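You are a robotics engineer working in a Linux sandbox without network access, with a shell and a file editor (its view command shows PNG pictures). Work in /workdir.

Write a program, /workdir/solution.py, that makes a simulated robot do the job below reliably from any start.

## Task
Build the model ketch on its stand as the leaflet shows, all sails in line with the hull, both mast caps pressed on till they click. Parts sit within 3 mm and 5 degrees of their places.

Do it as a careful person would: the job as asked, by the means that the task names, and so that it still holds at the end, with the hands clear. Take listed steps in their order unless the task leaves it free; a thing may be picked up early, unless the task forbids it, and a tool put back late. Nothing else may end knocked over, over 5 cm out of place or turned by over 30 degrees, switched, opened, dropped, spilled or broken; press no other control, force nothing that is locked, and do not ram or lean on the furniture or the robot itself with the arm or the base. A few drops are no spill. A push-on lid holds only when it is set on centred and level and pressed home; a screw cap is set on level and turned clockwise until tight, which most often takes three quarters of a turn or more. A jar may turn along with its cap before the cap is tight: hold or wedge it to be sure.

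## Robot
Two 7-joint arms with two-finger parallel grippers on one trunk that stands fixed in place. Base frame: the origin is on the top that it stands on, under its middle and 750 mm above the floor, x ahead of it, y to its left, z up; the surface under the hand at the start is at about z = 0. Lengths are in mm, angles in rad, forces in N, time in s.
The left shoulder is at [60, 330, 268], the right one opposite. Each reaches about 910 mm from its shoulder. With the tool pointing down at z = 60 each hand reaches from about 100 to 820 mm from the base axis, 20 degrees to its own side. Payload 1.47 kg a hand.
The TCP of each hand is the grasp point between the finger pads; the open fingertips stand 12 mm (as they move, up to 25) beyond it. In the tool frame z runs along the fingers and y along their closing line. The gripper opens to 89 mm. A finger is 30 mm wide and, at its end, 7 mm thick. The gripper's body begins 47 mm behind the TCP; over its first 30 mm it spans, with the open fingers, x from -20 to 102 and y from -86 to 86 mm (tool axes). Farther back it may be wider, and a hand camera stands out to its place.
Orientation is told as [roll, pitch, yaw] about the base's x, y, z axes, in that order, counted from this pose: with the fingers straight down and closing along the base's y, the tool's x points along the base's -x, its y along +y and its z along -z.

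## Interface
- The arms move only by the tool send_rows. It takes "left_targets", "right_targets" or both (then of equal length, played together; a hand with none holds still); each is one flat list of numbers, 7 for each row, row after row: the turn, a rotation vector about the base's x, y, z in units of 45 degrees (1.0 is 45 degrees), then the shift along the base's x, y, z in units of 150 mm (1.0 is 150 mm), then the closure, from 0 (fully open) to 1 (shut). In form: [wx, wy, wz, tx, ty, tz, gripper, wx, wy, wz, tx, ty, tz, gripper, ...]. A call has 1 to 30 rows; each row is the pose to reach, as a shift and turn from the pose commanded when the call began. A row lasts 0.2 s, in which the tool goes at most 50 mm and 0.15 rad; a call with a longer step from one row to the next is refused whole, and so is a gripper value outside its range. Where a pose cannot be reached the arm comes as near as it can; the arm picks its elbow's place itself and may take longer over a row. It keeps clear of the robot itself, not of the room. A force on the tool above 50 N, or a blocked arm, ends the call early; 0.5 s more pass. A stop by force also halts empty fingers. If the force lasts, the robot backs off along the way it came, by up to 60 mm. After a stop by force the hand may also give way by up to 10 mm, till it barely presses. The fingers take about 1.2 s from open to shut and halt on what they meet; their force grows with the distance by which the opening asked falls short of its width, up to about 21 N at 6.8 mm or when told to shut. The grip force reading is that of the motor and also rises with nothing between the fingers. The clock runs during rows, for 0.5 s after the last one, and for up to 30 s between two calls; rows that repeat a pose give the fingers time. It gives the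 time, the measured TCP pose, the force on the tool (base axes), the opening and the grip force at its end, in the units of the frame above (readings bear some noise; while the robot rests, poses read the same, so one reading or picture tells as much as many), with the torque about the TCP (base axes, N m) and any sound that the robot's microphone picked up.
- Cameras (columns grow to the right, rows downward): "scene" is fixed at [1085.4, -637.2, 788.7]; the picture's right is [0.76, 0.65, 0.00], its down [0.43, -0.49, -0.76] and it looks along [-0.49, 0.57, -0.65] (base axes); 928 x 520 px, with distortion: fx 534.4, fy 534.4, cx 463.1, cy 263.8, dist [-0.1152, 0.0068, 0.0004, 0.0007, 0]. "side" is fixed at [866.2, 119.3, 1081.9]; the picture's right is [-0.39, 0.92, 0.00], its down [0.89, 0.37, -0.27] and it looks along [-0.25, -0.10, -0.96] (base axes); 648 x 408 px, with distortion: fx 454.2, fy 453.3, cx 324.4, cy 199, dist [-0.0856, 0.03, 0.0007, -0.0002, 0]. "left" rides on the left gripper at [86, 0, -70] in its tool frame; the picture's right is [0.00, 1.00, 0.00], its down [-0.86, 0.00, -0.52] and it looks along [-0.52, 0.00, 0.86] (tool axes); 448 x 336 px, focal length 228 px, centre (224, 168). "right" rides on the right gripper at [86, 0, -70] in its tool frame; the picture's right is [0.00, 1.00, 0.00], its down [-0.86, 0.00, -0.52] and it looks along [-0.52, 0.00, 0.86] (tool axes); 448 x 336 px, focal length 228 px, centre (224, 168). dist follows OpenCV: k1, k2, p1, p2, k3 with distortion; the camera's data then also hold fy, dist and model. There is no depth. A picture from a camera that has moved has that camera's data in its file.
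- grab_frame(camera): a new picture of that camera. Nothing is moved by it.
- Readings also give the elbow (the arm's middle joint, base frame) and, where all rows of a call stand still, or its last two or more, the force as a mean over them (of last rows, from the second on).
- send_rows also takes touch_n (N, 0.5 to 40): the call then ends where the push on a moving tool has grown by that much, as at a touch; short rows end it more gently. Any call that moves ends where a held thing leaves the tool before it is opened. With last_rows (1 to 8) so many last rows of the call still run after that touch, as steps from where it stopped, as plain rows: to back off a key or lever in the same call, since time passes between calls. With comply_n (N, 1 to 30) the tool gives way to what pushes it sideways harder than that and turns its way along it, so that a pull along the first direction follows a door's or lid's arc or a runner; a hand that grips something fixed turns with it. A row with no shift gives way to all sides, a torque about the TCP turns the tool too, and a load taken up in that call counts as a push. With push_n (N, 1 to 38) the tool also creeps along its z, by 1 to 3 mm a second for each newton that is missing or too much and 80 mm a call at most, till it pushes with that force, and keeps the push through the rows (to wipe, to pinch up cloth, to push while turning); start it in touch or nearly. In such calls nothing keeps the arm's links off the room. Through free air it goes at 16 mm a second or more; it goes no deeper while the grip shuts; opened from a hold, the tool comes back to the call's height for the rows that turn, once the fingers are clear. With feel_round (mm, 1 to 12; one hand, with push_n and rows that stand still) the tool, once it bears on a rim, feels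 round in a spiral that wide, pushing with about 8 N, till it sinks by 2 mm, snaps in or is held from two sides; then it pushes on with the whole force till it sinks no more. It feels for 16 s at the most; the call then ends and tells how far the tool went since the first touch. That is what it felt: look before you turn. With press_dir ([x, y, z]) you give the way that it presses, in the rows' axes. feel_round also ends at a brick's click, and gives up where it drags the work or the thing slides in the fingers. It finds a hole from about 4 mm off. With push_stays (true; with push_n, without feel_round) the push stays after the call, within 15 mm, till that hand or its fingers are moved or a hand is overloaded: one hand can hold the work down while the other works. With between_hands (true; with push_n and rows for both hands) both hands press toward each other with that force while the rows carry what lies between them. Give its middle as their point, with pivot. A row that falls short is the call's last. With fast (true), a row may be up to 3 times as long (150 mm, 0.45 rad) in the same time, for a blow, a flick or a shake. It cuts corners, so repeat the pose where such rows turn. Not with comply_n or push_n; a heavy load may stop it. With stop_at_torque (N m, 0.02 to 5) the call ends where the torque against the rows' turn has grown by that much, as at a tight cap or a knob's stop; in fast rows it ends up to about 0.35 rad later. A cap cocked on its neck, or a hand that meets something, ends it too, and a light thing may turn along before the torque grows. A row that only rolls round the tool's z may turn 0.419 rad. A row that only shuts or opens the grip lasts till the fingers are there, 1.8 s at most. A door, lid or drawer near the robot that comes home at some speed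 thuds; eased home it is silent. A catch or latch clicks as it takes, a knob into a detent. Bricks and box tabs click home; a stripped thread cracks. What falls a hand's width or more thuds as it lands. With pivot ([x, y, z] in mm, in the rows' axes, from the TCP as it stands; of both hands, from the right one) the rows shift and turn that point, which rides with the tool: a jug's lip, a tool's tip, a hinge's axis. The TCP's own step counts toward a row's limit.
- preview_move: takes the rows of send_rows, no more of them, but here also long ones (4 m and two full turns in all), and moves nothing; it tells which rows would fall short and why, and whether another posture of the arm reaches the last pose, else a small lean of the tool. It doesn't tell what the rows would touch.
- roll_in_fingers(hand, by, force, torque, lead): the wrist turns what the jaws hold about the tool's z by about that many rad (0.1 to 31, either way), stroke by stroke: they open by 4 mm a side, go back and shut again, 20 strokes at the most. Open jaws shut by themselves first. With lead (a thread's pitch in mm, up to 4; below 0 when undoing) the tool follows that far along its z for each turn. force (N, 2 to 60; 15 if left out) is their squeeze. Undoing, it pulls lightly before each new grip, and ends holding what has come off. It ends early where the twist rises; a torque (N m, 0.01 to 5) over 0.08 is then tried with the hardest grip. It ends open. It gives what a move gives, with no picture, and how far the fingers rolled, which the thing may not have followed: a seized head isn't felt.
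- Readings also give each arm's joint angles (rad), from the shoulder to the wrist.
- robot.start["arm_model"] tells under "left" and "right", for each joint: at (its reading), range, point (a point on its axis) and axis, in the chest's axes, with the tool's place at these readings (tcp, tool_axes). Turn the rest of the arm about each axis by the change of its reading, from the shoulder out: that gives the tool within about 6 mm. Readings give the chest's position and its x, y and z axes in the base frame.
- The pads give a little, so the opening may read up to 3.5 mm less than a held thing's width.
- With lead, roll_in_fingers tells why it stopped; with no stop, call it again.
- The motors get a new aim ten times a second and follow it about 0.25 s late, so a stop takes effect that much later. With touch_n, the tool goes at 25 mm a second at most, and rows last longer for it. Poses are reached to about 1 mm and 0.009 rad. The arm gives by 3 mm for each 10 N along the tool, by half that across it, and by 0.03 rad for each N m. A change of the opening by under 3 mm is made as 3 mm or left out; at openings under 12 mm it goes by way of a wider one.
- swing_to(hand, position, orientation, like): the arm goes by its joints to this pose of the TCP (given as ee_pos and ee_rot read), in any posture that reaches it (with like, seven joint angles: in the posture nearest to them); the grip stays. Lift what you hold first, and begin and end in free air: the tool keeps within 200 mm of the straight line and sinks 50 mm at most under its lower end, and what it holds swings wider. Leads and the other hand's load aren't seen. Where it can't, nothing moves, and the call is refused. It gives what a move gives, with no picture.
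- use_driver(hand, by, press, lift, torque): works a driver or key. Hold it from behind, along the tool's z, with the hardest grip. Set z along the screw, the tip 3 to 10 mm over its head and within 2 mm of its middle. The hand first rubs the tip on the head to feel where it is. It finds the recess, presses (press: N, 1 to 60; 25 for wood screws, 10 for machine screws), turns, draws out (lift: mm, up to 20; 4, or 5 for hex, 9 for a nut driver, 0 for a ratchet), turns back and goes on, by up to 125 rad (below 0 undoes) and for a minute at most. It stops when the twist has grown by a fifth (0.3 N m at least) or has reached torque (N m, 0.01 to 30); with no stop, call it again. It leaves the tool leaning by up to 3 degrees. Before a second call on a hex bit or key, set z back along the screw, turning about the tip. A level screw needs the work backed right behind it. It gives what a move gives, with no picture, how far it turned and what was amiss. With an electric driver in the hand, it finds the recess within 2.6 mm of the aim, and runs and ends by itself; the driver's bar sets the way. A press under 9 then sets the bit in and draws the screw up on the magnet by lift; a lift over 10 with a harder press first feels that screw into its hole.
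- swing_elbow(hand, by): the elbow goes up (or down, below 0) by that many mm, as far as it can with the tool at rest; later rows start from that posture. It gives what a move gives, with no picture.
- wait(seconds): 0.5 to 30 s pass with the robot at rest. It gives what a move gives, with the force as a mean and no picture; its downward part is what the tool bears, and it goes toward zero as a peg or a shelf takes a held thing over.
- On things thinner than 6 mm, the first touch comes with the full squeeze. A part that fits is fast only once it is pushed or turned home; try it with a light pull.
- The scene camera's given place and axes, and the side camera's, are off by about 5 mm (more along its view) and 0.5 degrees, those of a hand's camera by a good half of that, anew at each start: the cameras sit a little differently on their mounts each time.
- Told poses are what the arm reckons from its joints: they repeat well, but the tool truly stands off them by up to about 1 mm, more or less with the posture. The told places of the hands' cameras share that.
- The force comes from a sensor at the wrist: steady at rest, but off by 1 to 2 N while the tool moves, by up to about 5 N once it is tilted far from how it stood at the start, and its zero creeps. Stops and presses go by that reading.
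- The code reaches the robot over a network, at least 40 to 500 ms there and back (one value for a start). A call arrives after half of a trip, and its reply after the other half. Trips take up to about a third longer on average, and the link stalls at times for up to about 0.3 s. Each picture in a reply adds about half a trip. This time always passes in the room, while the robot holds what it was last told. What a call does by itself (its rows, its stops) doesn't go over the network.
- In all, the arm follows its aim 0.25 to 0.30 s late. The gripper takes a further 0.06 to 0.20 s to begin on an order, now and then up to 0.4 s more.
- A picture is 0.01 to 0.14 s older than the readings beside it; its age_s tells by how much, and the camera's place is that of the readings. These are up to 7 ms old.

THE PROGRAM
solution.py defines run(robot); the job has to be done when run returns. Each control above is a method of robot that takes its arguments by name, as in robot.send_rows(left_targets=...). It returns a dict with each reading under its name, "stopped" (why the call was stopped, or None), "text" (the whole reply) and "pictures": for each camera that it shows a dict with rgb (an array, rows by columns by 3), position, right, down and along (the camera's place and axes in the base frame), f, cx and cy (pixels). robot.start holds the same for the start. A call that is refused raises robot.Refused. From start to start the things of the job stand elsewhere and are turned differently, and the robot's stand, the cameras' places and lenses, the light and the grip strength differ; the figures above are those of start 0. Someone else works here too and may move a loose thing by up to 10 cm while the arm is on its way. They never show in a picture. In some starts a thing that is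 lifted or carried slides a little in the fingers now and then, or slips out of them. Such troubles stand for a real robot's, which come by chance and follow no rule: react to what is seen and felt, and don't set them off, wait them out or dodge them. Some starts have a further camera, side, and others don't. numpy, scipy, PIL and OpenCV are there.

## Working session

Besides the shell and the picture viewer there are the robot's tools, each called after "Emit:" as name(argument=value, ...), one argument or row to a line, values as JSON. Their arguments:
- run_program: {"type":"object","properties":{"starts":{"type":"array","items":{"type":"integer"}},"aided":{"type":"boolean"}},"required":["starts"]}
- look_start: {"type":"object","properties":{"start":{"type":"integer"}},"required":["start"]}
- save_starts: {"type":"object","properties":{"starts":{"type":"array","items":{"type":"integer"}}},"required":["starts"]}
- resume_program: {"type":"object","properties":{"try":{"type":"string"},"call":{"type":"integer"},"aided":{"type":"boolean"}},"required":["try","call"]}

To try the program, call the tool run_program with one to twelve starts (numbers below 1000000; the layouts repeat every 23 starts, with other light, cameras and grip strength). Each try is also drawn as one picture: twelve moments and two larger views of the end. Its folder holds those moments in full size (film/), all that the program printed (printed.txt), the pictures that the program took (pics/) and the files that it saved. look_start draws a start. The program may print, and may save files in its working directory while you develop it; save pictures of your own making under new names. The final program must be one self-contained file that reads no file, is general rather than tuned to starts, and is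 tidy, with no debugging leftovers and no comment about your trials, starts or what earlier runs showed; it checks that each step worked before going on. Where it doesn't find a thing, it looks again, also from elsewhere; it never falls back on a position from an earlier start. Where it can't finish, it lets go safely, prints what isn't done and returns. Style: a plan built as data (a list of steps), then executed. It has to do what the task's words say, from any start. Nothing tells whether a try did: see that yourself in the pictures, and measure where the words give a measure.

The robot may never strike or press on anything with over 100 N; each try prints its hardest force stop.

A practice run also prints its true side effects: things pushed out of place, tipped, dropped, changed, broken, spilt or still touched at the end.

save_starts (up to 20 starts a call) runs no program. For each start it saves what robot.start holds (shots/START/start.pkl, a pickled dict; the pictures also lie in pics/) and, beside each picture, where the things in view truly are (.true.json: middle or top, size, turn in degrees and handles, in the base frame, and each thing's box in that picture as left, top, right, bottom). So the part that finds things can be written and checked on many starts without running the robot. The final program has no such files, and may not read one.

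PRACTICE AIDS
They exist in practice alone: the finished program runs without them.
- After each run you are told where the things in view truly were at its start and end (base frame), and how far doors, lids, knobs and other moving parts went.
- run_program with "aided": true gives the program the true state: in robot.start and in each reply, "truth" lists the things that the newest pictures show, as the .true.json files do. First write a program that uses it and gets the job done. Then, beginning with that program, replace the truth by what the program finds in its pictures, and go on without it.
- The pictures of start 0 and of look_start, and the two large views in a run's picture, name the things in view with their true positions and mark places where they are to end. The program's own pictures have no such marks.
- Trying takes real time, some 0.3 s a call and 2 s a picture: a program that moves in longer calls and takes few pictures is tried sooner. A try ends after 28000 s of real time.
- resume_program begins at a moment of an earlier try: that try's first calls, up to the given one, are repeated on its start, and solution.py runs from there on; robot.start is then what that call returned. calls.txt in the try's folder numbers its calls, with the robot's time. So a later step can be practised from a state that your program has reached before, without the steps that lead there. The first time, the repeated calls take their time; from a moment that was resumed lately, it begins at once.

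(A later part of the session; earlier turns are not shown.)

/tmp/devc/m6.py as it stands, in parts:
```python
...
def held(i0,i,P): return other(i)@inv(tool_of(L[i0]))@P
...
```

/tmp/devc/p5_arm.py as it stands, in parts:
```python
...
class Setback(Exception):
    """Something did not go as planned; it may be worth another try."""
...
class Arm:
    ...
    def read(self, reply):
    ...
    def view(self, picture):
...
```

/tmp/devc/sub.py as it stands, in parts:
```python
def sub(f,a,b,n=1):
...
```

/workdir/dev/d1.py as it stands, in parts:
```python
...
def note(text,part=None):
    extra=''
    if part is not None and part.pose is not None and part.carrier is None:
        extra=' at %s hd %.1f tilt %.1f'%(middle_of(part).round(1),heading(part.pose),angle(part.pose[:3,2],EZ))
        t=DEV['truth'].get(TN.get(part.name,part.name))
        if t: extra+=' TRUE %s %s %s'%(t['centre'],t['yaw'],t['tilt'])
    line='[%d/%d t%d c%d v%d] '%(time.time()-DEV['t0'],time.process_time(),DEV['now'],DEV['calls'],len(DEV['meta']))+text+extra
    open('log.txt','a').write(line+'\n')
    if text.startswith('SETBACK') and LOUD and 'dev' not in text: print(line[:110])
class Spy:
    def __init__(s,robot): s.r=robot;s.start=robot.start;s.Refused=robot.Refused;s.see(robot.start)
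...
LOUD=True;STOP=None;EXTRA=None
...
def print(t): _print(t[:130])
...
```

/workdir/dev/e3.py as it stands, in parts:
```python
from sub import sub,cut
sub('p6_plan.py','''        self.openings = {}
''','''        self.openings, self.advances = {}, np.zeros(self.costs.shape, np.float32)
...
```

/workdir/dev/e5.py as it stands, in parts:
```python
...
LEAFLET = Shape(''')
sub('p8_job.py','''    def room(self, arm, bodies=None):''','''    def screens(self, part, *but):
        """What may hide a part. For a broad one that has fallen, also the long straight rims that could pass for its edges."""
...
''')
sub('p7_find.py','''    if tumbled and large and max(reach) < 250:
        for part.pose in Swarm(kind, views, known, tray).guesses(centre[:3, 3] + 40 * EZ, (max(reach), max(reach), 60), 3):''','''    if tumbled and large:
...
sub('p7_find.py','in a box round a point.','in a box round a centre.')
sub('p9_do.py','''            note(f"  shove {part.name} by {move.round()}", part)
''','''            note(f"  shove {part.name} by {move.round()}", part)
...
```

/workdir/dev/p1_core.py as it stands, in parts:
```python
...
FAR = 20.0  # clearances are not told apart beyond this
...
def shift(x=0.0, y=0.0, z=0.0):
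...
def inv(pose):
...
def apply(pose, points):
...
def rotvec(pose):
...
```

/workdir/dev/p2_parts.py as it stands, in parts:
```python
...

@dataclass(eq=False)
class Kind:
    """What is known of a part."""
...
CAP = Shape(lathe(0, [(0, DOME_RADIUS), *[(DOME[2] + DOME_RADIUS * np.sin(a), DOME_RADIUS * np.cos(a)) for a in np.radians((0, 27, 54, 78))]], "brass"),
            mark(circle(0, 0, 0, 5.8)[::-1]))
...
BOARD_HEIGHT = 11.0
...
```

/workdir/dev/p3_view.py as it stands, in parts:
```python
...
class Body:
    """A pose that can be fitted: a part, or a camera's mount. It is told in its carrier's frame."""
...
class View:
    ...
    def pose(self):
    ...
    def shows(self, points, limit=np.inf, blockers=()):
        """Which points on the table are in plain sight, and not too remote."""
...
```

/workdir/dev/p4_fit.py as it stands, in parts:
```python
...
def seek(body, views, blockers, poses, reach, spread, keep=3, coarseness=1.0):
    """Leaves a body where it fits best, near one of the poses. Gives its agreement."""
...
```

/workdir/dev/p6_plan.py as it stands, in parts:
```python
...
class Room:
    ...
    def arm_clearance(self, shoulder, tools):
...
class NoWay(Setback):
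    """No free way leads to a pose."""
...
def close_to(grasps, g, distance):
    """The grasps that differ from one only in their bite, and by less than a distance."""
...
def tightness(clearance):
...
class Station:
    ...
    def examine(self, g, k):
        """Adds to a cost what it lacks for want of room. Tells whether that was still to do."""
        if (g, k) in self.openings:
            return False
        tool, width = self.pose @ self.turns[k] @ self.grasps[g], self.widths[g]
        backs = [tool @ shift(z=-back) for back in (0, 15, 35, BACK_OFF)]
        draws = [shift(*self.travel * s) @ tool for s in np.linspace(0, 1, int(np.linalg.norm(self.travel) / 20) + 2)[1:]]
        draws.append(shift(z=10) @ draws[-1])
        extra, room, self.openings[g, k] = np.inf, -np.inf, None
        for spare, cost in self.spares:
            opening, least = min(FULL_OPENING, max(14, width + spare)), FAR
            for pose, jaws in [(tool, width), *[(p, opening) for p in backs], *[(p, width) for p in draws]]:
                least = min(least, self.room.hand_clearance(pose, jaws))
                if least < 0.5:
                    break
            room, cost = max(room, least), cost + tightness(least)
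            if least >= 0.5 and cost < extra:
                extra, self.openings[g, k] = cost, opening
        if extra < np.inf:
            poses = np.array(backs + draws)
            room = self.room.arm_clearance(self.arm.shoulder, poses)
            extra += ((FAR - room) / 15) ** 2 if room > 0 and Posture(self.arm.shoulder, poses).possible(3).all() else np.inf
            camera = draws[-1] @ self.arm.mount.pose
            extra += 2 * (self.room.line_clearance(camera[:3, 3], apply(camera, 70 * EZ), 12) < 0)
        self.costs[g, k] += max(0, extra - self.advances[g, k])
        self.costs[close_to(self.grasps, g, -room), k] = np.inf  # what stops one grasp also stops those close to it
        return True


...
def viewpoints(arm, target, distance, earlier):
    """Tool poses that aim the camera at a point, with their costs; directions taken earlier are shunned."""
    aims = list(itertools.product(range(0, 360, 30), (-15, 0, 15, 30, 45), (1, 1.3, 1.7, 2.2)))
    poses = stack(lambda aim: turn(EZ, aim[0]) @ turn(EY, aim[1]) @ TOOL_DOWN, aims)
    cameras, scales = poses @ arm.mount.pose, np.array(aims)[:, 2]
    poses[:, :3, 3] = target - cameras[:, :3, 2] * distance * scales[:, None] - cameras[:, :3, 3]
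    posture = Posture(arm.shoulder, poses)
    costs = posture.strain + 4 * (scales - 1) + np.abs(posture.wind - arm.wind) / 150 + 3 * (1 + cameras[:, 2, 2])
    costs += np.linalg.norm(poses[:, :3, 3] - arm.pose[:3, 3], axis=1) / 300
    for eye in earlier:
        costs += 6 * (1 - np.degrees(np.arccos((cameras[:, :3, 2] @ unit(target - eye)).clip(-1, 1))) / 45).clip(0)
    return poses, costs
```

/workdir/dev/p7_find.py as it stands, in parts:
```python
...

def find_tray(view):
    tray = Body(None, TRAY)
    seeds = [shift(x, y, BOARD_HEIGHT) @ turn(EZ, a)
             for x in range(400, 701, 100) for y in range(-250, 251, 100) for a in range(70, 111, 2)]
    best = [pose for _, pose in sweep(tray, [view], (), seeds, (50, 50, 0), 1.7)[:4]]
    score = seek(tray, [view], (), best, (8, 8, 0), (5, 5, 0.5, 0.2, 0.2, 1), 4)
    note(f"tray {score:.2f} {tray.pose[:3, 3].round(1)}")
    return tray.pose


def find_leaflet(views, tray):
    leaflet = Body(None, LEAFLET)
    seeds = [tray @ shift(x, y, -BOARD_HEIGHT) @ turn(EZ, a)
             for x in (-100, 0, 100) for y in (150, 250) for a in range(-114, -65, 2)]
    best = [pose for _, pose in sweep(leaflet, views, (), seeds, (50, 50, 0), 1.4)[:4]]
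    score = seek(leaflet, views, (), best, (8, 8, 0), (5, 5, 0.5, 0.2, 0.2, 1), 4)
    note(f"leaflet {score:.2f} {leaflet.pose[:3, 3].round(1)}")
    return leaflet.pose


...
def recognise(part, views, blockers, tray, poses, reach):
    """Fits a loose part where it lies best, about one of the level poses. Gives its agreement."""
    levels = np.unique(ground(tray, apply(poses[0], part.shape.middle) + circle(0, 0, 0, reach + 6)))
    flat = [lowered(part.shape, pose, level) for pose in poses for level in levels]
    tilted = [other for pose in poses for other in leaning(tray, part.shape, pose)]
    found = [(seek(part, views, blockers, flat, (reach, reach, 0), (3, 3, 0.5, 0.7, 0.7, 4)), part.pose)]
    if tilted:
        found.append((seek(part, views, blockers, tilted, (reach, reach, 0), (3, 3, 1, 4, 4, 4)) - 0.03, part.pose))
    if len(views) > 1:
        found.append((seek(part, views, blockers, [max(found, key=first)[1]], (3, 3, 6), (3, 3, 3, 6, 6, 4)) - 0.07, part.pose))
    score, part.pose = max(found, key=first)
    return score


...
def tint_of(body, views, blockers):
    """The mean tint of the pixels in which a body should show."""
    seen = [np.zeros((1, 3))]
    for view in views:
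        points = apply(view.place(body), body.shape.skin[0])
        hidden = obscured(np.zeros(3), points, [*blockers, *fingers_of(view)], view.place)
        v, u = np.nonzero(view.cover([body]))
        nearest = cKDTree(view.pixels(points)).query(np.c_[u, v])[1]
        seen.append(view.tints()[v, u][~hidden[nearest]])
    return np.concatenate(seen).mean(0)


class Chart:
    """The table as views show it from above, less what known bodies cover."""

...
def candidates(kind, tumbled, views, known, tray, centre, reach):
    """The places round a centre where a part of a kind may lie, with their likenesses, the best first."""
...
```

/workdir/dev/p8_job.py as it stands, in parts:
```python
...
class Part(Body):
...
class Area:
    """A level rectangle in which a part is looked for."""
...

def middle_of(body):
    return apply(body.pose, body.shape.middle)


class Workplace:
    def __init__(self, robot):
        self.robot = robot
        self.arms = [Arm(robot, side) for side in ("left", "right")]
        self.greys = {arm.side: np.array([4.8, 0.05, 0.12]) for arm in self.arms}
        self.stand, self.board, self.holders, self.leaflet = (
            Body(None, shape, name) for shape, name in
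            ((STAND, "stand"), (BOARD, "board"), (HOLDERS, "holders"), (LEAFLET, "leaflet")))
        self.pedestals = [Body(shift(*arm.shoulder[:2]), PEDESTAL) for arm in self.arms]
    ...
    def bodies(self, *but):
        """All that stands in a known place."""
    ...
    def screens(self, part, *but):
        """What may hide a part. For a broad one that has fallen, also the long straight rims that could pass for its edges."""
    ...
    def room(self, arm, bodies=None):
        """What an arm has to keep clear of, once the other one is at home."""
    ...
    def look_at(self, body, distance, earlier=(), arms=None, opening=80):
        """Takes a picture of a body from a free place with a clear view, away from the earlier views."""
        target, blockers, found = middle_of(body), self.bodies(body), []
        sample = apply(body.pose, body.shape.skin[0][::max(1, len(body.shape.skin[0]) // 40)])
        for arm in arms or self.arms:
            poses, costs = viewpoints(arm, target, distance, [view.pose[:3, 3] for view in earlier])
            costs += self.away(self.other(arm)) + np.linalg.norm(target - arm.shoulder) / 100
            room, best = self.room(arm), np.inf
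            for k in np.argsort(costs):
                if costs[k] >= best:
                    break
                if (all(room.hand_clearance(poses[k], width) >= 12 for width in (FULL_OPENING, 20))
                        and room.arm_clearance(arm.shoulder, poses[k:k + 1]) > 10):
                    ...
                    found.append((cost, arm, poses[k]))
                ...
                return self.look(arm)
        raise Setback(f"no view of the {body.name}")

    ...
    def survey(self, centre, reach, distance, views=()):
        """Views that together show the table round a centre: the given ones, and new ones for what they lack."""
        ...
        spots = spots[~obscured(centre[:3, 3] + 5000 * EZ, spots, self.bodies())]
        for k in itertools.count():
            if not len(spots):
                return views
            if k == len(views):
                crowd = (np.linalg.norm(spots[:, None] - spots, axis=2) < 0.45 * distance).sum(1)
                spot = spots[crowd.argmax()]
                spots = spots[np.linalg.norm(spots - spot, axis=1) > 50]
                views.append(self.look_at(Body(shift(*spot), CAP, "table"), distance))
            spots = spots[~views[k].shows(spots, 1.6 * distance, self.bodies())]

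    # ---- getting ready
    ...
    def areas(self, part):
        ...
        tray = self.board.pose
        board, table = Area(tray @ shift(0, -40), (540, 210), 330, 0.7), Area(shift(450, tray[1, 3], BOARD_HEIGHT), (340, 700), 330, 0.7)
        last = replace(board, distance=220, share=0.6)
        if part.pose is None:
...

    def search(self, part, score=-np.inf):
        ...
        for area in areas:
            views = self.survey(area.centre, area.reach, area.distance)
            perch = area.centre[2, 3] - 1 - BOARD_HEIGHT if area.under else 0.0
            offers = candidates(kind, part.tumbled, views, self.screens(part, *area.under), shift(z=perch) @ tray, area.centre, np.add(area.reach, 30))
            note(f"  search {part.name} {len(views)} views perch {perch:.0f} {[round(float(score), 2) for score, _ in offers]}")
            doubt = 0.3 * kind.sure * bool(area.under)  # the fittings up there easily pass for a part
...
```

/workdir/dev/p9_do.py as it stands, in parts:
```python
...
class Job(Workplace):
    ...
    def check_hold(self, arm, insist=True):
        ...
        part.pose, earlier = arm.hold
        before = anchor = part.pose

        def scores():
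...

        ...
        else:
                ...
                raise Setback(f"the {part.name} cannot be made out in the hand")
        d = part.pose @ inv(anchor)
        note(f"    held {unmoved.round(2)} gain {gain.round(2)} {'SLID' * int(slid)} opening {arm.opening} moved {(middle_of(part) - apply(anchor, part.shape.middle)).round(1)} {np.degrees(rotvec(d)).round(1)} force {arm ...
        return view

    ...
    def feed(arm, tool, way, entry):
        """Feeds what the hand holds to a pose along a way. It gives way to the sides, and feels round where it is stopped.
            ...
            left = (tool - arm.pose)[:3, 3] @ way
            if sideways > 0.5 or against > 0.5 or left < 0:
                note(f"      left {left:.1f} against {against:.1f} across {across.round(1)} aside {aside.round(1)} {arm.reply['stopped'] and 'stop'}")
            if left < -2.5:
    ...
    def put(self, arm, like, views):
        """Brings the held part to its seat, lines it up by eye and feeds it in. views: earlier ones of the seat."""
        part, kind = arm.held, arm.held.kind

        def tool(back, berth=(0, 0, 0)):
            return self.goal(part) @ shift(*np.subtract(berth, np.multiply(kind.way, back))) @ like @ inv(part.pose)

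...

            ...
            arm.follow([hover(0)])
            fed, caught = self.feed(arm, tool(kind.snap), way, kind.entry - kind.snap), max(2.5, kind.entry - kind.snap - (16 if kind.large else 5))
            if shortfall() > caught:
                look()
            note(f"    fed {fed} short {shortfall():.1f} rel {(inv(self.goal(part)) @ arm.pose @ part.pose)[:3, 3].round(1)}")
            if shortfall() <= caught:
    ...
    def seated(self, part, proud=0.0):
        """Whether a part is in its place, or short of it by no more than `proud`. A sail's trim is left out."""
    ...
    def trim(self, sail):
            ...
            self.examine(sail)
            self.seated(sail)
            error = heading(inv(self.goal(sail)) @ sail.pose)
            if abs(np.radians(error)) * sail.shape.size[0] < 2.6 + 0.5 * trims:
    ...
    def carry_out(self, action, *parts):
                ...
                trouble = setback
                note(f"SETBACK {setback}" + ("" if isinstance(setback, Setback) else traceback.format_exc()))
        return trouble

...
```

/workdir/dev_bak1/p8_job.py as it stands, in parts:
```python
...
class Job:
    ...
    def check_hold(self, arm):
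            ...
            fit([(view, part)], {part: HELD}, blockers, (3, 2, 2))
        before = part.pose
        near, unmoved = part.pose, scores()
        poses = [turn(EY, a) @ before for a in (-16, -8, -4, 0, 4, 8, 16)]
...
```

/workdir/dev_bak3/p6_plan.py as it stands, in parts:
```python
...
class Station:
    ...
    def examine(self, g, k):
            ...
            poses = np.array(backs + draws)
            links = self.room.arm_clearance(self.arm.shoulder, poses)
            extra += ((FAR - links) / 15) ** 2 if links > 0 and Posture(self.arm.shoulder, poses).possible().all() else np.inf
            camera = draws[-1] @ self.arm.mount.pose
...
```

```bash
cd /workdir; rm -rf dev_bak7; mkdir dev_bak7; cp dev/p[1-9]_*.py dev/d1.py dev_bak7/; cd dev; : > x.py; cat sub.py; cat > e7.py <<'EOF'
from sub import sub,cut
sub('p8_job.py','''        for k in itertools.count():
            if not len(spots):
                return views
            if k == len(views):
                crowd = (np.linalg.norm(spots[:, None] - spots, axis=2) < 0.45 * distance).sum(1)
                spot = spots[crowd.argmax()]
                spots = spots[np.linalg.norm(spots - spot, axis=1) > 50]
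                views.append(self.look_at(Body(shift(*spot), CAP, "table"), distance))
            spots = spots[~views[k].shows(spots, 1.6 * distance, self.bodies())]
''','''        for view in views:
            spots = spots[~view.shows(spots, 1.6 * distance, self.bodies())]
        while len(spots):
            crowd = (np.linalg.norm(spots[:, None] - spots, axis=2) < 0.45 * distance).sum(1)
            spot = spots[crowd.argmax()]
            spots = spots[np.linalg.norm(spots - spot, axis=1) > 50]
            with suppress(NoWay):
                views.append(self.look_at(Body(shift(*spot), CAP, "table"), distance))
                spots = spots[~views[-1].shows(spots, 1.6 * distance, self.bodies())]
        return views
''')
sub('p8_job.py','raise Setback(f"no view of the {body.name}")','raise NoWay(f"no view of the {body.name}")')
sub('p8_job.py','''            views = self.survey(area.centre, area.reach, area.distance)
''','''            views = self.survey(area.centre, area.reach, area.distance)
            if not views:
                continue
''')
sub('p8_job.py','''            offers = candidates(kind, part.tumbled, views, self.screens(part, *area.under), shift(z=perch) @ tray, area.centre, np.add(area.reach, 30))
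''','''            screens = self.screens(part, *area.under)
            offers = candidates(kind, part.tumbled, views, screens, shift(z=perch) @ tray, area.centre, np.add(area.reach, 30))
''')
sub('p8_job.py','''        board, table = Area(tray @ shift(0, -40), (540, 210), 330, 0.7), Area(shift(450, tray[1, 3], BOARD_HEIGHT), (340, 700), 330, 0.7)
''','''        board = Area(tray @ shift(0, -40), (540, 210), 330, 0.7)
        table = Area(shift(460, tray[1, 3], BOARD_HEIGHT), (330, 700), 330, 0.7)
''')
sub('p6_plan.py','''    costs += np.linalg.norm(poses[:, :3, 3] - arm.pose[:3, 3], axis=1) / 300
''','''    costs += np.linalg.norm(poses[:, :3, 3] - arm.pose[:3, 3], axis=1) / 300
    costs[(poses[:, 0, 3] < 190) | (posture.hub[:, 0] < 150)] = np.inf  # the robot's own trunk is in the way there
''')
sub('p6_plan.py','''        extra, room, self.openings[g, k] = np.inf, -np.inf, None''','''        extra, widest, self.openings[g, k] = np.inf, -np.inf, None''')
sub('p6_plan.py','''            room, cost = max(room, least), cost + tightness(least)''','''            widest, cost = max(widest, least), cost + tightness(least)''')
sub('p6_plan.py','''            room = self.room.arm_clearance(self.arm.shoulder, poses)
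            extra += ((FAR - room) / 15) ** 2 if room > 0 and''','''            links = self.room.arm_clearance(self.arm.shoulder, poses)
            extra += ((FAR - links) / 15) ** 2 if links > 0 and''')
sub('p6_plan.py','close_to(self.grasps, g, -room)','close_to(self.grasps, g, -widest)')
sub('p7_find.py','''    flat = [lowered''','''    lying = [lowered''')
sub('p7_find.py','blockers, flat, (reach','blockers, lying, (reach')
sub('p7_find.py','''    score = seek(tray, [view], (), best, (8, 8, 0), (5, 5, 0.5, 0.2, 0.2, 1), 4)
    note(f"tray {score:.2f} {tray''','''    seek(tray, [view], (), best, (8, 8, 0), (5, 5, 0.5, 0.2, 0.2, 1), 4)
    note(f"tray {tray''')
sub('p7_find.py','''    score = seek(leaflet, views, (), best, (8, 8, 0), (5, 5, 0.5, 0.2, 0.2, 1), 4)
    note(f"leaflet {score:.2f} {leaflet''','''    seek(leaflet, views, (), best, (8, 8, 0), (5, 5, 0.5, 0.2, 0.2, 1), 4)
    note(f"leaflet {leaflet''')
sub('p9_do.py','''        before = anchor = part.pose
''','''        before = part.pose
''')
sub('p9_do.py','''        d = part.pose @ inv(anchor)
''','')
sub('p9_do.py','apply(anchor, part.shape.middle)).round(1)} {np.degrees(rotvec(d))','apply(before, part.shape.middle)).round(1)} {np.degrees(rotvec(part.pose @ inv(before)))')
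sub('p9_do.py','''            if sideways > 0.5 or against > 0.5 or left < 0:
                note(f"      left''','''            note((sideways > 0.5 or against > 0.5 or left < 0) and f"      left''')
sub('d1.py',"    extra=''\n","    if not text: return\n    extra=''\n")
sub('p9_do.py','''            fed, caught = self.feed(arm, tool(kind.snap), way, kind.entry - kind.snap), max(2.5, kind.entry - kind.snap - (16 if kind.large else 5))
''','''            self.feed(arm, tool(kind.snap), way, kind.entry - kind.snap)
''')
sub('p9_do.py','''        part, kind = arm.held, arm.held.kind

''','''        part, kind = arm.held, arm.held.kind
        caught = max(2.5, kind.entry - kind.snap - (16 if kind.large else 5))  # from so far short of its seat, it slides home by itself

''')
sub('p9_do.py','fed {fed} short','fed short')
sub('p9_do.py','''            self.seated(sail)
''','''            note(self.seated(sail) and "")
''')
sub('p9_do.py','''                note(f"SETBACK {setback}" + ("" if isinstance(setback, Setback) else traceback.format_exc()))
''','''                print(f"Setback: {setback}")
                note(f"SETBACK {setback}" + ("" if isinstance(setback, Setback) else traceback.format_exc()))
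''')
sub('d1.py',"    if text.startswith('SETBACK') and LOUD and 'dev' not in text: print(line[:110])\n","")
# Part and middle_of move before their first use
s=open('p8_job.py').read()
a=s.index('@dataclass(eq=False)\nclass Part(Body):');b=s.index('@dataclass(eq=False)\nclass Area')
part=s[a:b];s=s[:a]+s[b:]
a=s.index('def middle_of(body):');b=s.index('class Workplace:')
mid=s[a:b];s=s[:a]+s[b:]
open('p8_job.py','w').write(s)
sub('p7_find.py','def find_tray(view):',part+mid+'def find_tray(view):')
EOF
python e7.py; sed -n 1,40p p7_find.py; cat p2_parts.py
```

```text
def sub(f,a,b,n=1):
    s=open(f).read();assert s.count(a)>=1,(f,a);open(f,'w').write(s.replace(a,b) if n==0 else s.replace(a,b,n))
def cut(f,a,b,new):
    s=open(f).read();i=s.index(a);j=s.index(b,i) if b else len(s);open(f,'w').write(s[:i]+new+s[j:])


# ---------------------------------------------------------------- finding things

HOP = 7.0  # from how high a small part may be let go, if the fingers are in the way when it is turned over


@dataclass(eq=False)
class Part(Body):
    kind: Kind = None
    parent: Body = None
    seat: np.ndarray = None
    support: str = "ground"  # or "holder" or "seat"; None while it is held, or it is not known where it fell
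    perch: float = 0.0  # how far above the board the top is that it lies on, if that is the stand's or a hull's
    tumbled: bool = False  # whether it may lie any way up
    handy: bool = False  # whether it lies so that one move will take it to its seat
    built: bool = False
    clicks: int = 0  # how many had been heard when it was last taken
    misses: list = field(default_factory=list)  # tool poses with which it could not be taken


def middle_of(body):
    return apply(body.pose, body.shape.middle)


def find_tray(view):
    tray = Body(None, TRAY)
    seeds = [shift(x, y, BOARD_HEIGHT) @ turn(EZ, a)
             for x in range(400, 701, 100) for y in range(-250, 251, 100) for a in range(70, 111, 2)]
    best = [pose for _, pose in sweep(tray, [view], (), seeds, (50, 50, 0), 1.7)[:4]]
    seek(tray, [view], (), best, (8, 8, 0), (5, 5, 0.5, 0.2, 0.2, 1), 4)
    note(f"tray {tray.pose[:3, 3].round(1)}")
    return tray.pose


def find_leaflet(views, tray):
    leaflet = Body(None, LEAFLET)
    seeds = [tray @ shift(x, y, -BOARD_HEIGHT) @ turn(EZ, a)
             for x in (-100, 0, 100) for y in (150, 250) for a in range(-114, -65, 2)]
    best = [pose for _, pose in sweep(leaflet, views, (), seeds, (50, 50, 0), 1.4)[:4]]


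# ---------------------------------------------------------------- the hand

def finger_tip(opening):
    """How far the fingertips stand beyond the TCP."""
    return np.sqrt(55.0 ** 2 - (opening / 2 - 8.9) ** 2) - 30.0


def finger_poses(opening):
    return [turn(EZ, a) @ shift(0, opening / 2, finger_tip(opening)) for a in (0, 180)]


PAD = [(-13, -1.7), (13, -1.7), (14.3, -3), (14.3, -36), (13, -37.2), (-13, -37.2), (-14.3, -36), (-14.3, -3)]
FINGER = Shape(Solid([[(x, y, z) for x, z in PAD] for y in (0.1, 2.1)], creased=False),
               box(-15.4, 15.4, 2.5, -39, -1.9, None, 4.6, creased=False), box(-7.9, 7.9, 3.4, -48, -11.9, None, 10.5, creased=False),
               Solid([[(x, y, z) for y, z in ((4, -40), (14, -37), (51, -59), (43, -85), (0, -85))] for x in (-18, 18)],
                     drawn=False))
FINGER_BULK = Shape(box(-15.5, 15.5, 3.5, -45, 0, None, 3.5), *FINGER.solids[2:])
LENS = (86, 0, -70)
PALM = Shape(Solid([rectangle(-24, 24, -50, 50, -45), rectangle(-38, 38, -50, 50, -150)]),
             lathe(0, [(-292, 38), (-150, 38)], None), box(-53, -26, 17, -114, -76, None), box(-10, 10, 10, -177, -155, None, -46),
             plate([(72, -80), (94, -60), (108, -84), (86, -101)], 15, None),
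             plate([(36, -115), (78, -86), (86, -96), (36, -128)], 6, None), spacing=20)
PEDESTAL = Shape(lathe(0, [(0, 67), (10, 67), (170, 56)], None), spacing=10)


# ---------------------------------------------------------------- the kit (x to the bow, z up, as built)

@dataclass
class Pinch:
    """Where the pads may bear on a part, and how wide it is there."""
    point: tuple
    width: float
    across: tuple = (0, 1, 0)
    cost: float = 0.0
    skews: tuple = (0,)  # by how many degrees the jaws may sit askew on it, to fetch the part from afar


class Makeshift(Pinch):
    """A pinch that does not serve to fit a part, but only to fetch it or to turn it over."""


@dataclass(eq=False)
class Kind:
    """What is known of a part."""
    shape: Shape
    pinches: list = ()
    symmetry: int = 1  # how many turns about its z leave it the same
    entry: float = 0.0  # how far it travels from first meeting its seat till it is home
    way: tuple = (0, 0, -1)  # the direction of that travel
    berth: tuple = (0, 0, 0)  # by how much it is kept to one side till that travel begins
    holder: np.ndarray = None  # its pose in the tray's holder, if it comes in one
    draw: float = 0.0  # how far it has to be drawn up to be clear of that holder
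    firm: float = 2.5  # the push (N) at which it counts as stopped
    snap: float = 0.0  # the last of its travel, for which it has to be pressed
    play: float = 4.5  # the degrees by which it may seem turned in its seat
    pivot: tuple = None  # the point about which it can lean or turn in its seat
    sheet: tuple = None  # where it is held to trim it, if it turns freely about its z
    rests: tuple = ()  # the sides that it may lie on, if not all on which it is steady
    sure: float = 0.42  # the likeness from which no better fit need be looked for
    in_hand: float = 0.42  # the agreement that it has in the hand, if it is plainly seen there
    tints: np.ndarray = None  # seen from above and from below

    @property
    def large(self):
        return self.shape.radius > 40

    @property
    def broad(self):
        return bool(np.median(self.shape.size) > 60)

    @property
    def least(self):
        """The least likeness that it has in its seat."""
        return 0.33 if self.large else 0.15

    @property
    def swivels(self):
        return self.sheet is not None


def waterline(stern, bow, beam, transom, stem, z):
    u = np.linspace(-1, 1, 21)
    half = np.where(u < 0, beam - (beam - transom) * np.abs(u) ** 2.25, beam - (beam - stem) * np.abs(u) ** 2.6)
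    side = np.c_[np.interp(u, (-1, 1), (stern, bow)), -half, np.full(21, z)]
    return np.r_[side, side[::-1] * (1, -1, 1)]


def lens(length, width, z):
    u = np.linspace(-1, 1, 13)
    side = np.c_[u * length, -0.3 - width * (1 - np.abs(u) ** 2.28), np.full(13, z)]
    return np.r_[side, side[::-1] * (1, -1, 1)]


def mast(height):
    shape = Shape(lathe(0, [(0, 1.7), (4, 3.85), (height - 24, 3.85)], "orange"),
                  lathe(0, [(height - 24, 3.85), (height - 4, 3.85), (height, 1.7)], "white"))
    return shape, [Pinch((0, 0, height - 20), 7.7), Pinch((0, 0, height - 50), 7.7, cost=0.5), Makeshift((0, 0, 0.3 * height), 7.7, cost=2)]


def spar(start, end, radius):
    start, end = (np.array([x, 0, z]) for x, z in (start, end))
    return lathe(0, [(0, radius), (np.linalg.norm(end - start), radius)], "orange", pose=shift(*start) @ align(EZ, end - start))


def sail(height, sheet, colour):
    spars = [spar(*sheet[:2], 1.9), spar(*sheet[2:], 2.4)] if len(sheet) == 4 else []
    shape = Shape(lathe(0, [(0, 6.8), (height, 6.8)], colour), mark(circle(0, 0, height, 4.3)), mark(circle(0, 0, 0, 4.3)[::-1]),
                  plate(sheet, 1.6, colour), *spars)
    lying = Makeshift((0, 0, 4), 13.6, EX, 3) if spars else Makeshift((0, 0, height / 2), height, EZ, 3)
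    faces = [Pinch((x * share, 0, z + (1 - share) * (height / 2 - z)), 3.2, cost=9) for x, z in sheet[1:-1] for share in (0.6, 0.8)]
    return shape, [Pinch((0, 0, height - 12), 13.6), Pinch((0, 0, height - 30), 13.6, cost=0.3), lying, *faces]


def hollow(x, y):
    return mark(rectangle(-x, x, -y, y, 0)[::-1])


def hull_pinches(z, width):
    return [Pinch((-3, 0, z), width, skews=range(-24, 25, 8)), *[Pinch((x, 0, z), width, cost=3) for x in (-28, 22)]]


ROUND = 24
CANVAS = "cream and white"
LYING = turn(EY, 90)
RED_TOP = (-142, 154, 27, 11.9, 0.4)
RED_HULL = Shape(
    Solid([waterline(-125, 115, 9, 4, 0.4, 0), waterline(-137, 148, 23.5, 10, 0.4, 15), waterline(*RED_TOP, 25)],
          "red", drawn=False),
    mark(waterline(*RED_TOP, 25)), *[lathe(x, [(25, 4), (33.6, 4), (35, 2.5)], "brass") for x in (-70, 60)], spacing=3)
BLUE_HULL = Shape(
    Solid([waterline(*RED_TOP, -22), waterline(-155.3, 163.6, 29.2, 16.9, 2.2, 0)], "deal and blue"),
    box(-148.5, -137.5, 5.5, 0, 12.5, "brass"), mark(rectangle(-147.3, -138.7, -4.3, 4.3, 12.5)),
    *[lathe(x, [(0, 7.8), (24, 7.8)], "brass") for x in (-95, 50)], *[mark(circle(x, 0, 24, 5.5)) for x in (-95, 50)],
    box(-76, -48, 11, 0, 4, "teak"), lathe(-29, [(0, 2.9), (8.4, 2.9)], "teak"), box(1, 25, 5, 0, 4, "teak"),
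    box(69, 83, 7, 0, 4, "teak"), box(93.4, 112.6, 4.1, 0, 15.4, "brass"), box(116, 120, 6, 0, 10.3, "brass"),
    box(128, 152, 6.5, 0, 10.4, "brass"), spacing=2.5)
RUDDER = Shape(
    box(-3, 3, 3, 0, 14.6, "orange"), box(-25.4, 7.7, 5.8, 14.6, 26, "white"),
    lathe(0, [(7.7, 2.1), (30.6, 2.1)], "orange", pose=shift(z=23.1) @ LYING),
    plate([(-23, 14.6), (-34.7, -24.2), (-32.8, -41), (-11.7, -41), (-11.7, 14.6)], 2, "red"))
BOWSPRIT = Shape(
    Solid([apply(LYING, rectangle(-w, w, -w, w, z)) for z, w in ((0, 2.7), (2, 4), (61, 4))], "orange"),
    lathe(0, [(61, 3.8), (79, 3)], "orange", pose=LYING), lathe(0, [(79, 3), (94.5, 2.5)], "white", pose=LYING))
CABIN = Shape(box(-18.3, 18.3, 15.4, 0, 19.4, "teak and white"), lathe(0, [(19.4, 3.2), (28, 3.2)], "brass"), hollow(14.8, 11.8))
HATCH = Shape(Solid([rectangle(-w, w, -w, w, z) for z, w in ((0, 10.9), (11.8, 10.9), (14, 9.8))], "green"), hollow(7.8, 7.8))
DINGHY = Shape(Solid([lens(26.8, 11.3, 0), lens(26.3, 11.4, 7.8), lens(23.7, 8.25, 13.5), lens(20.5, 0.4, 17.3)], "yellow"),
               hollow(12.8, 5.8))
CASK = Shape(lathe(0, [(0, 7.8), (6, 8), (14, 8), (19.9, 7.15)], "oak"), mark(circle(0, 0, 0, 3.7)[::-1]))
BUOY = Shape(lathe(0, [(4.2 * (1 - np.cos(a)), 7.7 + 4.2 * np.sin(a)) for a in np.linspace(0, np.pi, 7)], "scarlet and white"),
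             mark(circle(0, 0, 5, 3.7)))
DOME, DOME_RADIUS = (0, 0, 11.5), 7.45
CAP = Shape(lathe(0, [(0, DOME_RADIUS), *[(DOME[2] + DOME_RADIUS * np.sin(a), DOME_RADIUS * np.cos(a)) for a in np.radians((0, 27, 54, 78))]], "brass"),
            mark(circle(0, 0, 0, 5.8)[::-1]))
FORESAIL = Shape(box(-8, 8, 1.5, 0, 21, CANVAS), plate([(-39.4, 23), (99.5, 17), (-39.3, 151.1)], 1.5, CANVAS))

KINDS = {
    "red hull": Kind(RED_HULL, [*hull_pinches(22, 54), Makeshift((-3, 0, 16), 48, cost=3), Makeshift((60, 0, 30), 8, EX, 8)],
                     entry=12, sure=0.6, in_hand=0.6),
    "blue hull": Kind(BLUE_HULL, [*hull_pinches(-3, 57.8), Makeshift((-3, 0, -18), 55.4, cost=3), Makeshift((50, 0, 14), 15.6, EX, 5)],
                      entry=10, sure=0.48, in_hand=0.48),
    "rudder": Kind(RUDDER, [Pinch((-8, 0, 21), 11.8), *[Makeshift((-22.9, y, -28), 22.6, EX, 3) for y in (-2, 2)],
                            Makeshift((24, 0, 23.1), 4.2, EZ, 6), Makeshift((-21, 0, -20), 4, cost=6)],
                   entry=12.5, berth=(-7, 0, 0), holder=shift(-335, -100, 45), draw=15, firm=0.9),
    "bowsprit": Kind(BOWSPRIT, [Pinch((54, 0, 1), 8)], entry=32, way=(-1, 0, 0), holder=shift(277, -100, 14), rests=(-EZ,)),
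    "cask": Kind(CASK, [Pinch((0, 0, 12), 16.1), Pinch((0, 0, 16), 16.1, cost=1), Pinch((0, 0, 10), 20, EZ, 2)], ROUND, entry=8.4),
    "cabin": Kind(CABIN, [Pinch((0, 0, 11), 30.8), Pinch((0, 0, 11), 36.6, EX, 1)], 2, entry=5, sure=0.36),
    "dinghy": Kind(DINGHY, [Pinch((0, 0, 7), 23.8), Pinch((0, 0, 6), 53, EX, 2), Makeshift((0, 0, 3), 23.8, cost=1)], 2, entry=5),
    "hatch": Kind(HATCH, [Pinch((0, 0, 8), 22.1), *[Makeshift((5, 0, z), 22.1, cost=1) for z in (3, 10)]], 4, entry=5),
    "lifebuoy": Kind(BUOY, [Pinch((0, 0, 4.2), 23.8), Makeshift((0, 0, 4.7), 23.8)], ROUND, entry=9, play=12, rests=(-EZ,), sure=0.36),
    "short mast": Kind(*mast(120), ROUND, entry=24, holder=shift(-380, -25, 0), draw=24, pivot=(0, 0, 12)),
    "long mast": Kind(*mast(196), ROUND, entry=24, holder=shift(410, -25, 0), draw=24, pivot=(0, 0, 12)),
    "small sail": Kind(*sail(80, [(-6, 12.7), (-83.1, 14), (-56.5, 104.6), (-6, 77.4)], "tan"), entry=96,
                       holder=shift(-245, 5, 0), draw=80, pivot=(0, 0, 40), sheet=(-52, 0, 92), sure=0.52),
    "large sail": Kind(*sail(94, [(-6, 13.5), (-127, 16), (-89.8, 130.3), (-6, 90.8)], "tan"), entry=172,
                       holder=shift(-220, 90, 0), draw=94, pivot=(0, 0, 40), sheet=(-78, 0, 118), sure=0.52),
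    "topsail": Kind(*sail(63, [(-6, 3.3), (-84.1, 41), (-6, 62)], CANVAS), entry=78,
                    holder=shift(410, 90, 0), draw=63, pivot=(0, 0, 40), sheet=(-70, 0, 34), sure=0.52),
    "foresail": Kind(FORESAIL, [*[Pinch((x, 0, z), 3) for x, z in ((15, 80), (35, 60), (-5, 100))], Makeshift((70, 0, 30), 3, cost=4),
                                *[Makeshift((0, y, 7), 16, EX, 3) for y in (-1.5, 1.5)]], entry=16,
                     holder=shift(270, 10, 0), draw=16, sure=0.52),
    "mizzen cap": Kind(CAP, [Pinch((0, 0, 7), 15.1), Pinch((0, 0, 9.5), 19, EZ, 4), Makeshift((0, 0, 11), 15.1, cost=1)], ROUND,
                       entry=12, snap=2.5, play=12),
}
KINDS["main cap"] = KINDS["mizzen cap"]

TINTS = {  # brightness, redness and yellowness, as logarithms and counted from the board's grey
    "red hull": (-0.2, 0.7, 0.4), "blue hull": (-0.16, 0.19, 0.38), "rudder": (-0.1, 0.2, 0.22), "bowsprit": (-0.18, 0.32, 0.64),
    "cask": (-0.34, 0.22, 0.37), "cabin": (-0.3, 0.19, 0.17), "dinghy": (-0.15, 0.18, 1.02), "hatch": (-0.42, -0.42, 0.04),
    "lifebuoy": (-0.13, 0.42, 0.42), "short mast": (-0.15, 0.28, 0.55), "long mast": (-0.15, 0.28, 0.6),
    "small sail": (-0.65, 0.55, 0.68), "large sail": (-0.65, 0.55, 0.68), "topsail": (0, 0.07, 0.17), "foresail": (0, 0.07, 0.17),
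    "main cap": (-0.42, 0.2, 0.7),
}
UNDERSIDE_TINTS = {"blue hull": (-0.55, -0.31, -0.59), "cabin": (0.3, 0.02, 0.04)}
for name, tint in TINTS.items():
    KINDS[name].tints = np.array([tint, UNDERSIDE_TINTS.get(name, tint)])

HUES = {  # the tints of plain colours, in which brightness counts only where it exceeds the board's
    "white": (0.35, 0.02, 0.03), "cream": (0, 0.07, 0.18), "deal": (0, 0.19, 0.39), "oak": (0, 0.26, 0.43), "teak": (0, 0.3, 0.22),
    "brass": (0, 0.22, 0.8), "orange": (0, 0.4, 0.9), "yellow": (0, 0.2, 1.15), "tan": (0, 0.68, 0.76), "red": (0, 0.72, 0.42),
    "scarlet": (0, 0.7, 0.7), "green": (0, -0.45, 0.05), "blue": (0, -0.31, -0.59),
}

BOARD_HEIGHT = 11.0
BOARD = Shape(box(-405, 435, 170, -BOARD_HEIGHT, 0, "grey", -50), spacing=8)
BOARD_RIM = Shape(*[box(x - 4, x + 4, 174, -BOARD_HEIGHT, 5, None, -50) for x in (-405, 435)],
                  *[box(-405, 435, 4, -BOARD_HEIGHT, 5, None, y) for y in (-220, 120)], spacing=50)
STAND = Shape(box(-99.5, 99.5, 39.6, 0, 17.3, "slate"),
              *[lathe(x, [(17.3, 9.6), (30, 7.7)], "brass") for x in (-45, 45)],
              *[lathe(x, [(30, 3.4), (40.5, 3.4), (42, 2.2)], "brass") for x in (-45, 45)], spacing=3)
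TRAY = Shape(*BOARD.solids, *STAND.solids, spacing=6)
HOLDERS = Shape(
    *[lathe(x, [(0, 13), (24, 13)], "teak", -25) for x in (-380, 410)], box(-342.8, -327.2, 7.6, 0, 57, "teak", -100),
    box(256.7, 283.3, 7.4, 0, 16, "teak", 10), *[box(x - 3, x + 3, 11, 0, 10, "teak", -100) for x in (291, 335)],
    *[lathe(x, [(0, 3.8), (height, 3.8)], "teak", y, drawn=False)
      for x, y, height in ((-245, 5, 60), (-220, 90, 60), (410, 90, 50))])
LEANING = turn(EY, 63.2)
LEAFLET_RIM = Shape(box(-170, 15, 225, 0, 6, None), spacing=50)
LEAFLET = Shape(Solid([apply(LEANING, rectangle(-303, 0, -210.4, 210.4, z)) for z in (-3, 0)], "white"),
                box(-165, 0, 212, 0, 2, "white", drawn=False),
                *[mark(apply(LEANING, rectangle(-98.5 - 87.6 * row, -10.9 - 87.6 * row, 100 * column, 100 * column + 100, 0.1)))
                  for row in range(3) for column in range(-2, 2) if (row + column) % 2], spacing=8)
```

```bash
cd /workdir/dev; cat p3_view.py p4_fit.py
```

```text
# ---------------------------------------------------------------- pictures and fitting

def camera_pose(picture):
    pose = np.eye(4)
    axes = np.array([picture[k] for k in ("right", "down", "along")], float).T
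    pose[:3, :3] = Rotation.from_matrix(axes).as_matrix()
    pose[:3, 3] = picture["position"]
    return pose


@dataclass(eq=False)
class Body:
    """A pose that can be fitted: a part, or a camera's mount. It is told in its carrier's frame."""
    pose: np.ndarray
    shape: Shape = None
    name: str = ""
    carrier: str = None
    pivot: tuple = None  # the point that it turns about in a fit, if not its middle

    @property
    def centre(self):
        return apply(self.pose, self.pivot or (self.shape.middle if self.shape else (0, 0, 0)))


def obscured(eye, points, blockers, place=lambda body: body.pose):
    """Which points lie behind one of the blocking bodies."""
    hidden = np.zeros(len(points), bool)
    rays = unit(points - eye)
    for other in blockers:
        pose = place(other)
        to_middle = apply(pose, other.shape.middle) - eye
        near = ~hidden & (to_middle @ to_middle - (rays @ to_middle) ** 2 < (other.shape.radius + 3) ** 2)
        if near.any():
            back = inv(pose)
            hidden[near] = other.shape.hides(apply(back, eye), apply(back, points[near]), -1.0 if other.name == "finger" else 0.3)
    return hidden


def grain_of(image):
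    """The direction of the edges at each pixel, as the cosine and sine of twice its angle; 0 where there are none."""
    du, dv = (cv2.Sobel(image, cv2.CV_32F, k, 1 - k, scale=1 / 8) for k in (1, 0))
    uu, vv, uv = (du * du).sum(2), (dv * dv).sum(2), (du * dv).sum(2)
    return np.dstack([uu - vv, 2 * uv]) / (cv2.dilate(uu + vv, np.ones((3, 3))) + 1.5)[..., None]


def grain_across(normals):
    return np.c_[normals[:, 0] ** 2 - normals[:, 1] ** 2, 2 * normals[:, 0] * normals[:, 1]]


def paint(mask, outlines):
    for pixels in outlines:
        if len(pixels) > 2:
            cv2.fillConvexPoly(mask, cv2.convexHull(np.int32(pixels.clip(-2000, 2000) * 8)), 1, shift=3)
    return mask


class View:
    """A picture with its camera: a mount on a tool that stood at a known pose."""

    def __init__(self, picture, mount, tool=np.eye(4), side=None, opening=None):
        self.mount, self.tool, self.side, self.opening = mount, tool, side, opening
        self.focal = np.array([picture["f"], picture.get("fy", picture["f"])], float)
        self.centre = np.array([picture["cx"], picture["cy"]], float) - 0.5
        rgb = np.ascontiguousarray(picture["rgb"])
        if picture.get("dist") is not None:
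            matrix = np.array([[self.focal[0], 0, self.centre[0]], [0, self.focal[1], self.centre[1]], [0, 0, 1]])
            rgb = cv2.undistort(rgb, matrix, np.asarray(picture["dist"], float))
        self.rgb = rgb
        self.size = np.array(rgb.shape[1::-1])
        smooth = cv2.GaussianBlur(rgb.astype(np.float32), (0, 0), 0.7)
        self.image = smooth @ np.float32([[0.17, 0.8, 0], [0.17, -0.8, 0.8], [0.17, 0, -0.8]])
        self.grains, self.grey, self.tray = {}, np.zeros(3), None

    @property
    def pose(self):
        return self.tool @ self.mount.pose

    def place(self, body):
        """A body's pose in the camera's frame."""
        return inv(self.mount.pose if body.carrier == self.side and self.side else self.pose) @ body.pose

    def pixels(self, points):
        """Pixels of points given in the camera's frame."""
        return points[..., :2] / np.maximum(points[..., 2:], 1e-3) * self.focal + self.centre

    def project(self, points):
        return self.pixels(apply(inv(self.pose), points))

    def inside(self, pixels, border=3):
        return ((pixels > border) & (pixels < self.size - 1 - border)).all(-1)

    def remoteness(self, points):
        """How far off points on the table are, counted the more the flatter they are seen."""
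        rays = self.pose[:3, 3] - points
        return np.linalg.norm(rays, axis=-1) / unit(rays)[..., 2]

    def shows(self, points, limit=np.inf, blockers=()):
        """Which points on the table are in plain sight, and not too remote."""
        hidden = obscured(np.zeros(3), apply(inv(self.pose), points), [*blockers, *fingers_of(self)], self.place)
        return self.inside(self.project(points), 12) & ~hidden & (self.remoteness(points) < limit)

    def sample(self, pixels, image=None):
        """The image's values at pixels given as a 2-D array of (u, v)."""
        pixels = pixels.astype(np.float32)
        return cv2.remap(self.image if image is None else image, pixels[..., 0], pixels[..., 1],
                         cv2.INTER_LINEAR, borderMode=cv2.BORDER_REPLICATE)

    def edges(self, body, blockers=()):
        """A body's visible edge samples: index, pixel, normal in the picture and length in pixels."""
        pose = self.place(body)
        index = body.shape.outline(inv(pose)[:3, 3])
        points = apply(pose, body.shape.points[index])
        keep = (points[:, 2] > 20) & self.inside(self.pixels(points))
        index, points = index[keep], points[keep]
        keep = ~obscured(np.zeros(3), points, [b for b in blockers if b is not body], self.place)
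        index, points = index[keep], points[keep]
        pixels = self.pixels(points)
        along = self.pixels(points + body.shape.tangents[index] @ pose[:3, :3].T * 0.1) - pixels
        lengths = np.linalg.norm(along, axis=1) * 10 * body.shape.lengths[index]
        return index, pixels, unit(along)[:, ::-1] * (1, -1), lengths

    def contrast(self, pixels, normals, offsets):
        """The strength of the colour step across edges, at offsets (pixels) along their normals."""
        lines = pixels[:, None] + normals[:, None] * np.asarray(offsets)[None, :, None]
        across, along = 0.5 * normals[:, None], normals[:, None, ::-1] * (1, -1)
        step = sum(self.sample(lines + across + k * along) - self.sample(lines - across + k * along) for k in (-1, 0, 1))
        return np.linalg.norm(step, axis=2) / 3

    def match(self, pixels, normals, reach):
        """For each edge sample, the offset of the likeliest edge in the picture and the trust in it."""
        offsets = np.arange(-reach - 1, reach + 1.01, 0.5)
        strength = self.contrast(pixels, normals, offsets)
        before, here, after = strength[:, :-2], strength[:, 1:-1], strength[:, 2:]
        worth = (here >= before) * (here > after) * here / (here + 8) * np.exp(-0.5 * (offsets[1:-1] / reach) ** 2)
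        rows, best = np.arange(len(pixels)), worth.argmax(1)
        a, b, c = before[rows, best], here[rows, best], after[rows, best]
        offset = offsets[best + 1] + 0.25 * np.clip((a - c) / np.minimum(a - 2 * b + c, -1e-6), -1, 1)
        return offset, (worth[rows, best] > 0) * b ** 2 / (b ** 2 + 16)

    def grain(self, blur):
        if blur not in self.grains:
            grain = grain_of(self.image)
            self.grains[blur] = cv2.GaussianBlur(grain, (0, 0), blur) * max(1, 0.8 * blur) if blur else grain
        return self.grains[blur]

    def cover(self, bodies):
        """The pixels that bodies cover, as ones."""
        solids = [apply(self.place(body), solid.corners) for body in bodies for solid in body.shape.solids]
        return paint(np.zeros(self.size[::-1], np.float32), [self.pixels(corners[corners[:, 2] > 15]) for corners in solids])

    def tints(self):
        """Each pixel's brightness, redness and yellowness, as logarithms and counted from the board's grey."""
        return np.float32(np.log(self.rgb + 8.0) @ [[1 / 3, 1, 0.5], [1 / 3, -1, 0.5], [1 / 3, 0, -1]] - self.grey)

    def balance(self, tray, bodies, otherwise):
        """Notes where the board lies and reads its grey, if enough of it shows."""
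        self.tray = tray
        pixels = self.project(apply(tray, grid((400, 150, 0), 12) + BOARD.middle * (1, 1, 0)))
        u, v = pixels[self.inside(pixels)].astype(int).T
        free = self.cover([*bodies, *fingers_of(self)])[v, u] == 0
        self.grey = self.grey + np.median(self.tints()[v[free], u[free]], 0) if free.sum() > 30 else otherwise

    def support(self, body, shifts, blockers, blur):
        """The length (pixels) of a body's outline that lies on edges, for each shift of it, and its whole length."""
        index, _, normals, lengths = self.edges(body, [*blockers, *fingers_of(self)] if body.name != "finger" else [])
        if not len(index):
            return np.zeros(len(shifts)), 0.0
        whole, skip = lengths.sum(), 1 + len(index) // 250 if len(shifts) > 1 else 1
        index, normals, lengths = index[::skip], normals[::skip], lengths[::skip]
        place = self.place(body)
        moves = shifts @ (place[:3, :3] @ body.pose[:3, :3].T).T
        pixels = self.pixels(np.float32(apply(place, body.shape.points[index])) + np.float32(moves)[:, None])
        wanted = grain_across(normals) * lengths[:, None]
        return self.sample(pixels, self.grain(blur)).reshape(len(shifts), -1) @ wanted.ravel() * whole / lengths.sum(), whole


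def fingers_of(view):
    """The two fingers of the hand that carries a view's camera."""
    if view.side is None:
        return []
    return [Body(pose, FINGER, "finger", view.side) for pose in finger_poses(view.opening)]


STILL = np.zeros((1, 3))
RESTING = (3, 3, 0.7, 1, 1, 3)  # how far a part that stands somewhere may be off, in mm and degrees
PROPPED = (4, 4, 4, 6, 6, 6)
HELD = (0.8, 0.3, 0.6, 0.8, 1.0, 0.8)
first = operator.itemgetter(0)


def grid(reach, step):
    """Shifts that fill a box."""
    axes = [np.arange(-int(r / step), int(r / step) + 1) * step for r in reach]
    return np.stack(np.meshgrid(*axes), -1).reshape(-1, 3)


def agreement(terms, blockers=(), shifts=STILL, blur=0):
    """The share of the bodies' outlines that lies on edges in their views, for each shift of the bodies."""
    found = [view.support(body, shifts, blockers, blur) for view, body in terms]
    return sum(f[0] for f in found) / (sum(f[1] for f in found) + 25)


def fit(terms, free, blockers=(), reaches=(6, 4, 3, 2, 2)):
    """Moves the free bodies till their edges lie on those in the pictures.

    terms: pairs of view and body. free: for each body, how far it may be off in shift (mm) and
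    turn (degrees), in its carrier's axes. Gives the spread that is left for each body.
    """
    bodies = list(free)
    before = [b.pose.copy() for b in bodies]
    pivots = [b.centre for b in bodies]
    spread = np.concatenate([free[b] for b in bodies]).astype(float).clip(1e-3)
    change = np.zeros(len(spread))

    def set_pose(k, d):
        bodies[k].pose = about(pivots[k], twist(d)) @ before[k]

    for reach in reaches:
        found = []
        for view, body in terms:
            hiding = [] if body.name == "finger" else [*blockers, *fingers_of(view)]
            index, pixels, normals, lengths = view.edges(body, hiding)
            if len(index):
                offset, trust = view.match(pixels, normals, reach)
                found.append((view, body, body.shape.points[index], pixels + normals * offset[:, None], normals,
                              trust * np.minimum(lengths, 4)))

        def miss(view, body, points, targets, normals, _):
            return ((view.pixels(apply(view.place(body), points)) - targets) * normals).sum(1)

        for _ in range(2):
            hessian, slope = np.diag(spread ** -2), change / spread ** 2
            for term in found:
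                misses = miss(*term)
                jacobian = np.zeros((len(misses), len(change)))
                for k, body in enumerate(bodies):
                    if body is term[1] or body is term[0].mount:
                        for j in range(6):
                            set_pose(k, change[6 * k:6 * k + 6] + 0.01 * np.eye(6)[j])
                            jacobian[:, 6 * k + j] = (miss(*term) - misses) / 0.01
                        set_pose(k, change[6 * k:6 * k + 6])
                weights = 0.5 * term[5] / (1 + (misses / (0.33 * reach)) ** 2) ** 2
                hessian += jacobian.T @ (jacobian * weights[:, None])
                slope = slope + jacobian.T @ (weights * misses)
            change -= np.linalg.solve(hessian, slope)
            for k in range(len(bodies)):
                set_pose(k, change[6 * k:6 * k + 6])
    left = np.sqrt(np.diag(np.linalg.inv(hessian)))
    return {body: left[6 * k:6 * k + 6] for k, body in enumerate(bodies)}


def sweep(body, views, blockers, poses, reach, coarseness=1.0):
    """Tries a body at each of the poses, shifted within a box. Gives the best agreement and pose for each, best first."""
    body.pose = poses[0]
    pixel = min(np.linalg.norm(apply(view.place(body), body.shape.middle)) / view.focal[0] for view in views)
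    shifts = grid(reach, 1.5 * pixel * coarseness)
    shun = 0.02 * ((shifts / np.maximum(reach, 1e-3)) ** 2).sum(1)
    tried = []
    for body.pose in poses:
        scores = agreement([(view, body) for view in views], blockers, shifts, coarseness) - shun
        tried.append((scores.max(), shift(*shifts[scores.argmax()]) @ body.pose))
    return sorted(tried, key=first, reverse=True)


def seek(body, views, blockers, poses, reach, spread, keep=3, coarseness=1.0):
    """Leaves a body where it fits best, near one of the poses. Gives its agreement."""
    terms, fitted = [(view, body) for view in views], []
    for _, body.pose in sweep(body, views, blockers, poses, reach, coarseness)[:keep]:
        fit(terms, {body: spread}, blockers, (4, 3, 2, 2))
        fitted.append((agreement(terms, blockers)[0], body.pose))
    score, body.pose = max(fitted, key=first)
    return score


def track(body, views, blockers, spread, reach, turns=((0, 0, 0),)):
    """Fits a body where it is believed to be, unless it fits much better a little way off. Gives its agreement."""
    terms, believed, middle = [(view, body) for view in views], body.pose, body.centre
    fit(terms, {body: spread}, blockers, (4, 3, 2, 2))
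    score, near = agreement(terms, blockers)[0], body.pose
    poses = [about(middle, turn(np.radians(degrees))) @ believed for degrees in turns]
    other = seek(body, views, blockers, poses, reach, np.maximum(spread, np.r_[np.abs(reach) / 4, np.ptp(turns, axis=0) / 8]), 2)
    if other > max(score + 0.08, 0.35):
        return other
    body.pose = near
    return score
```

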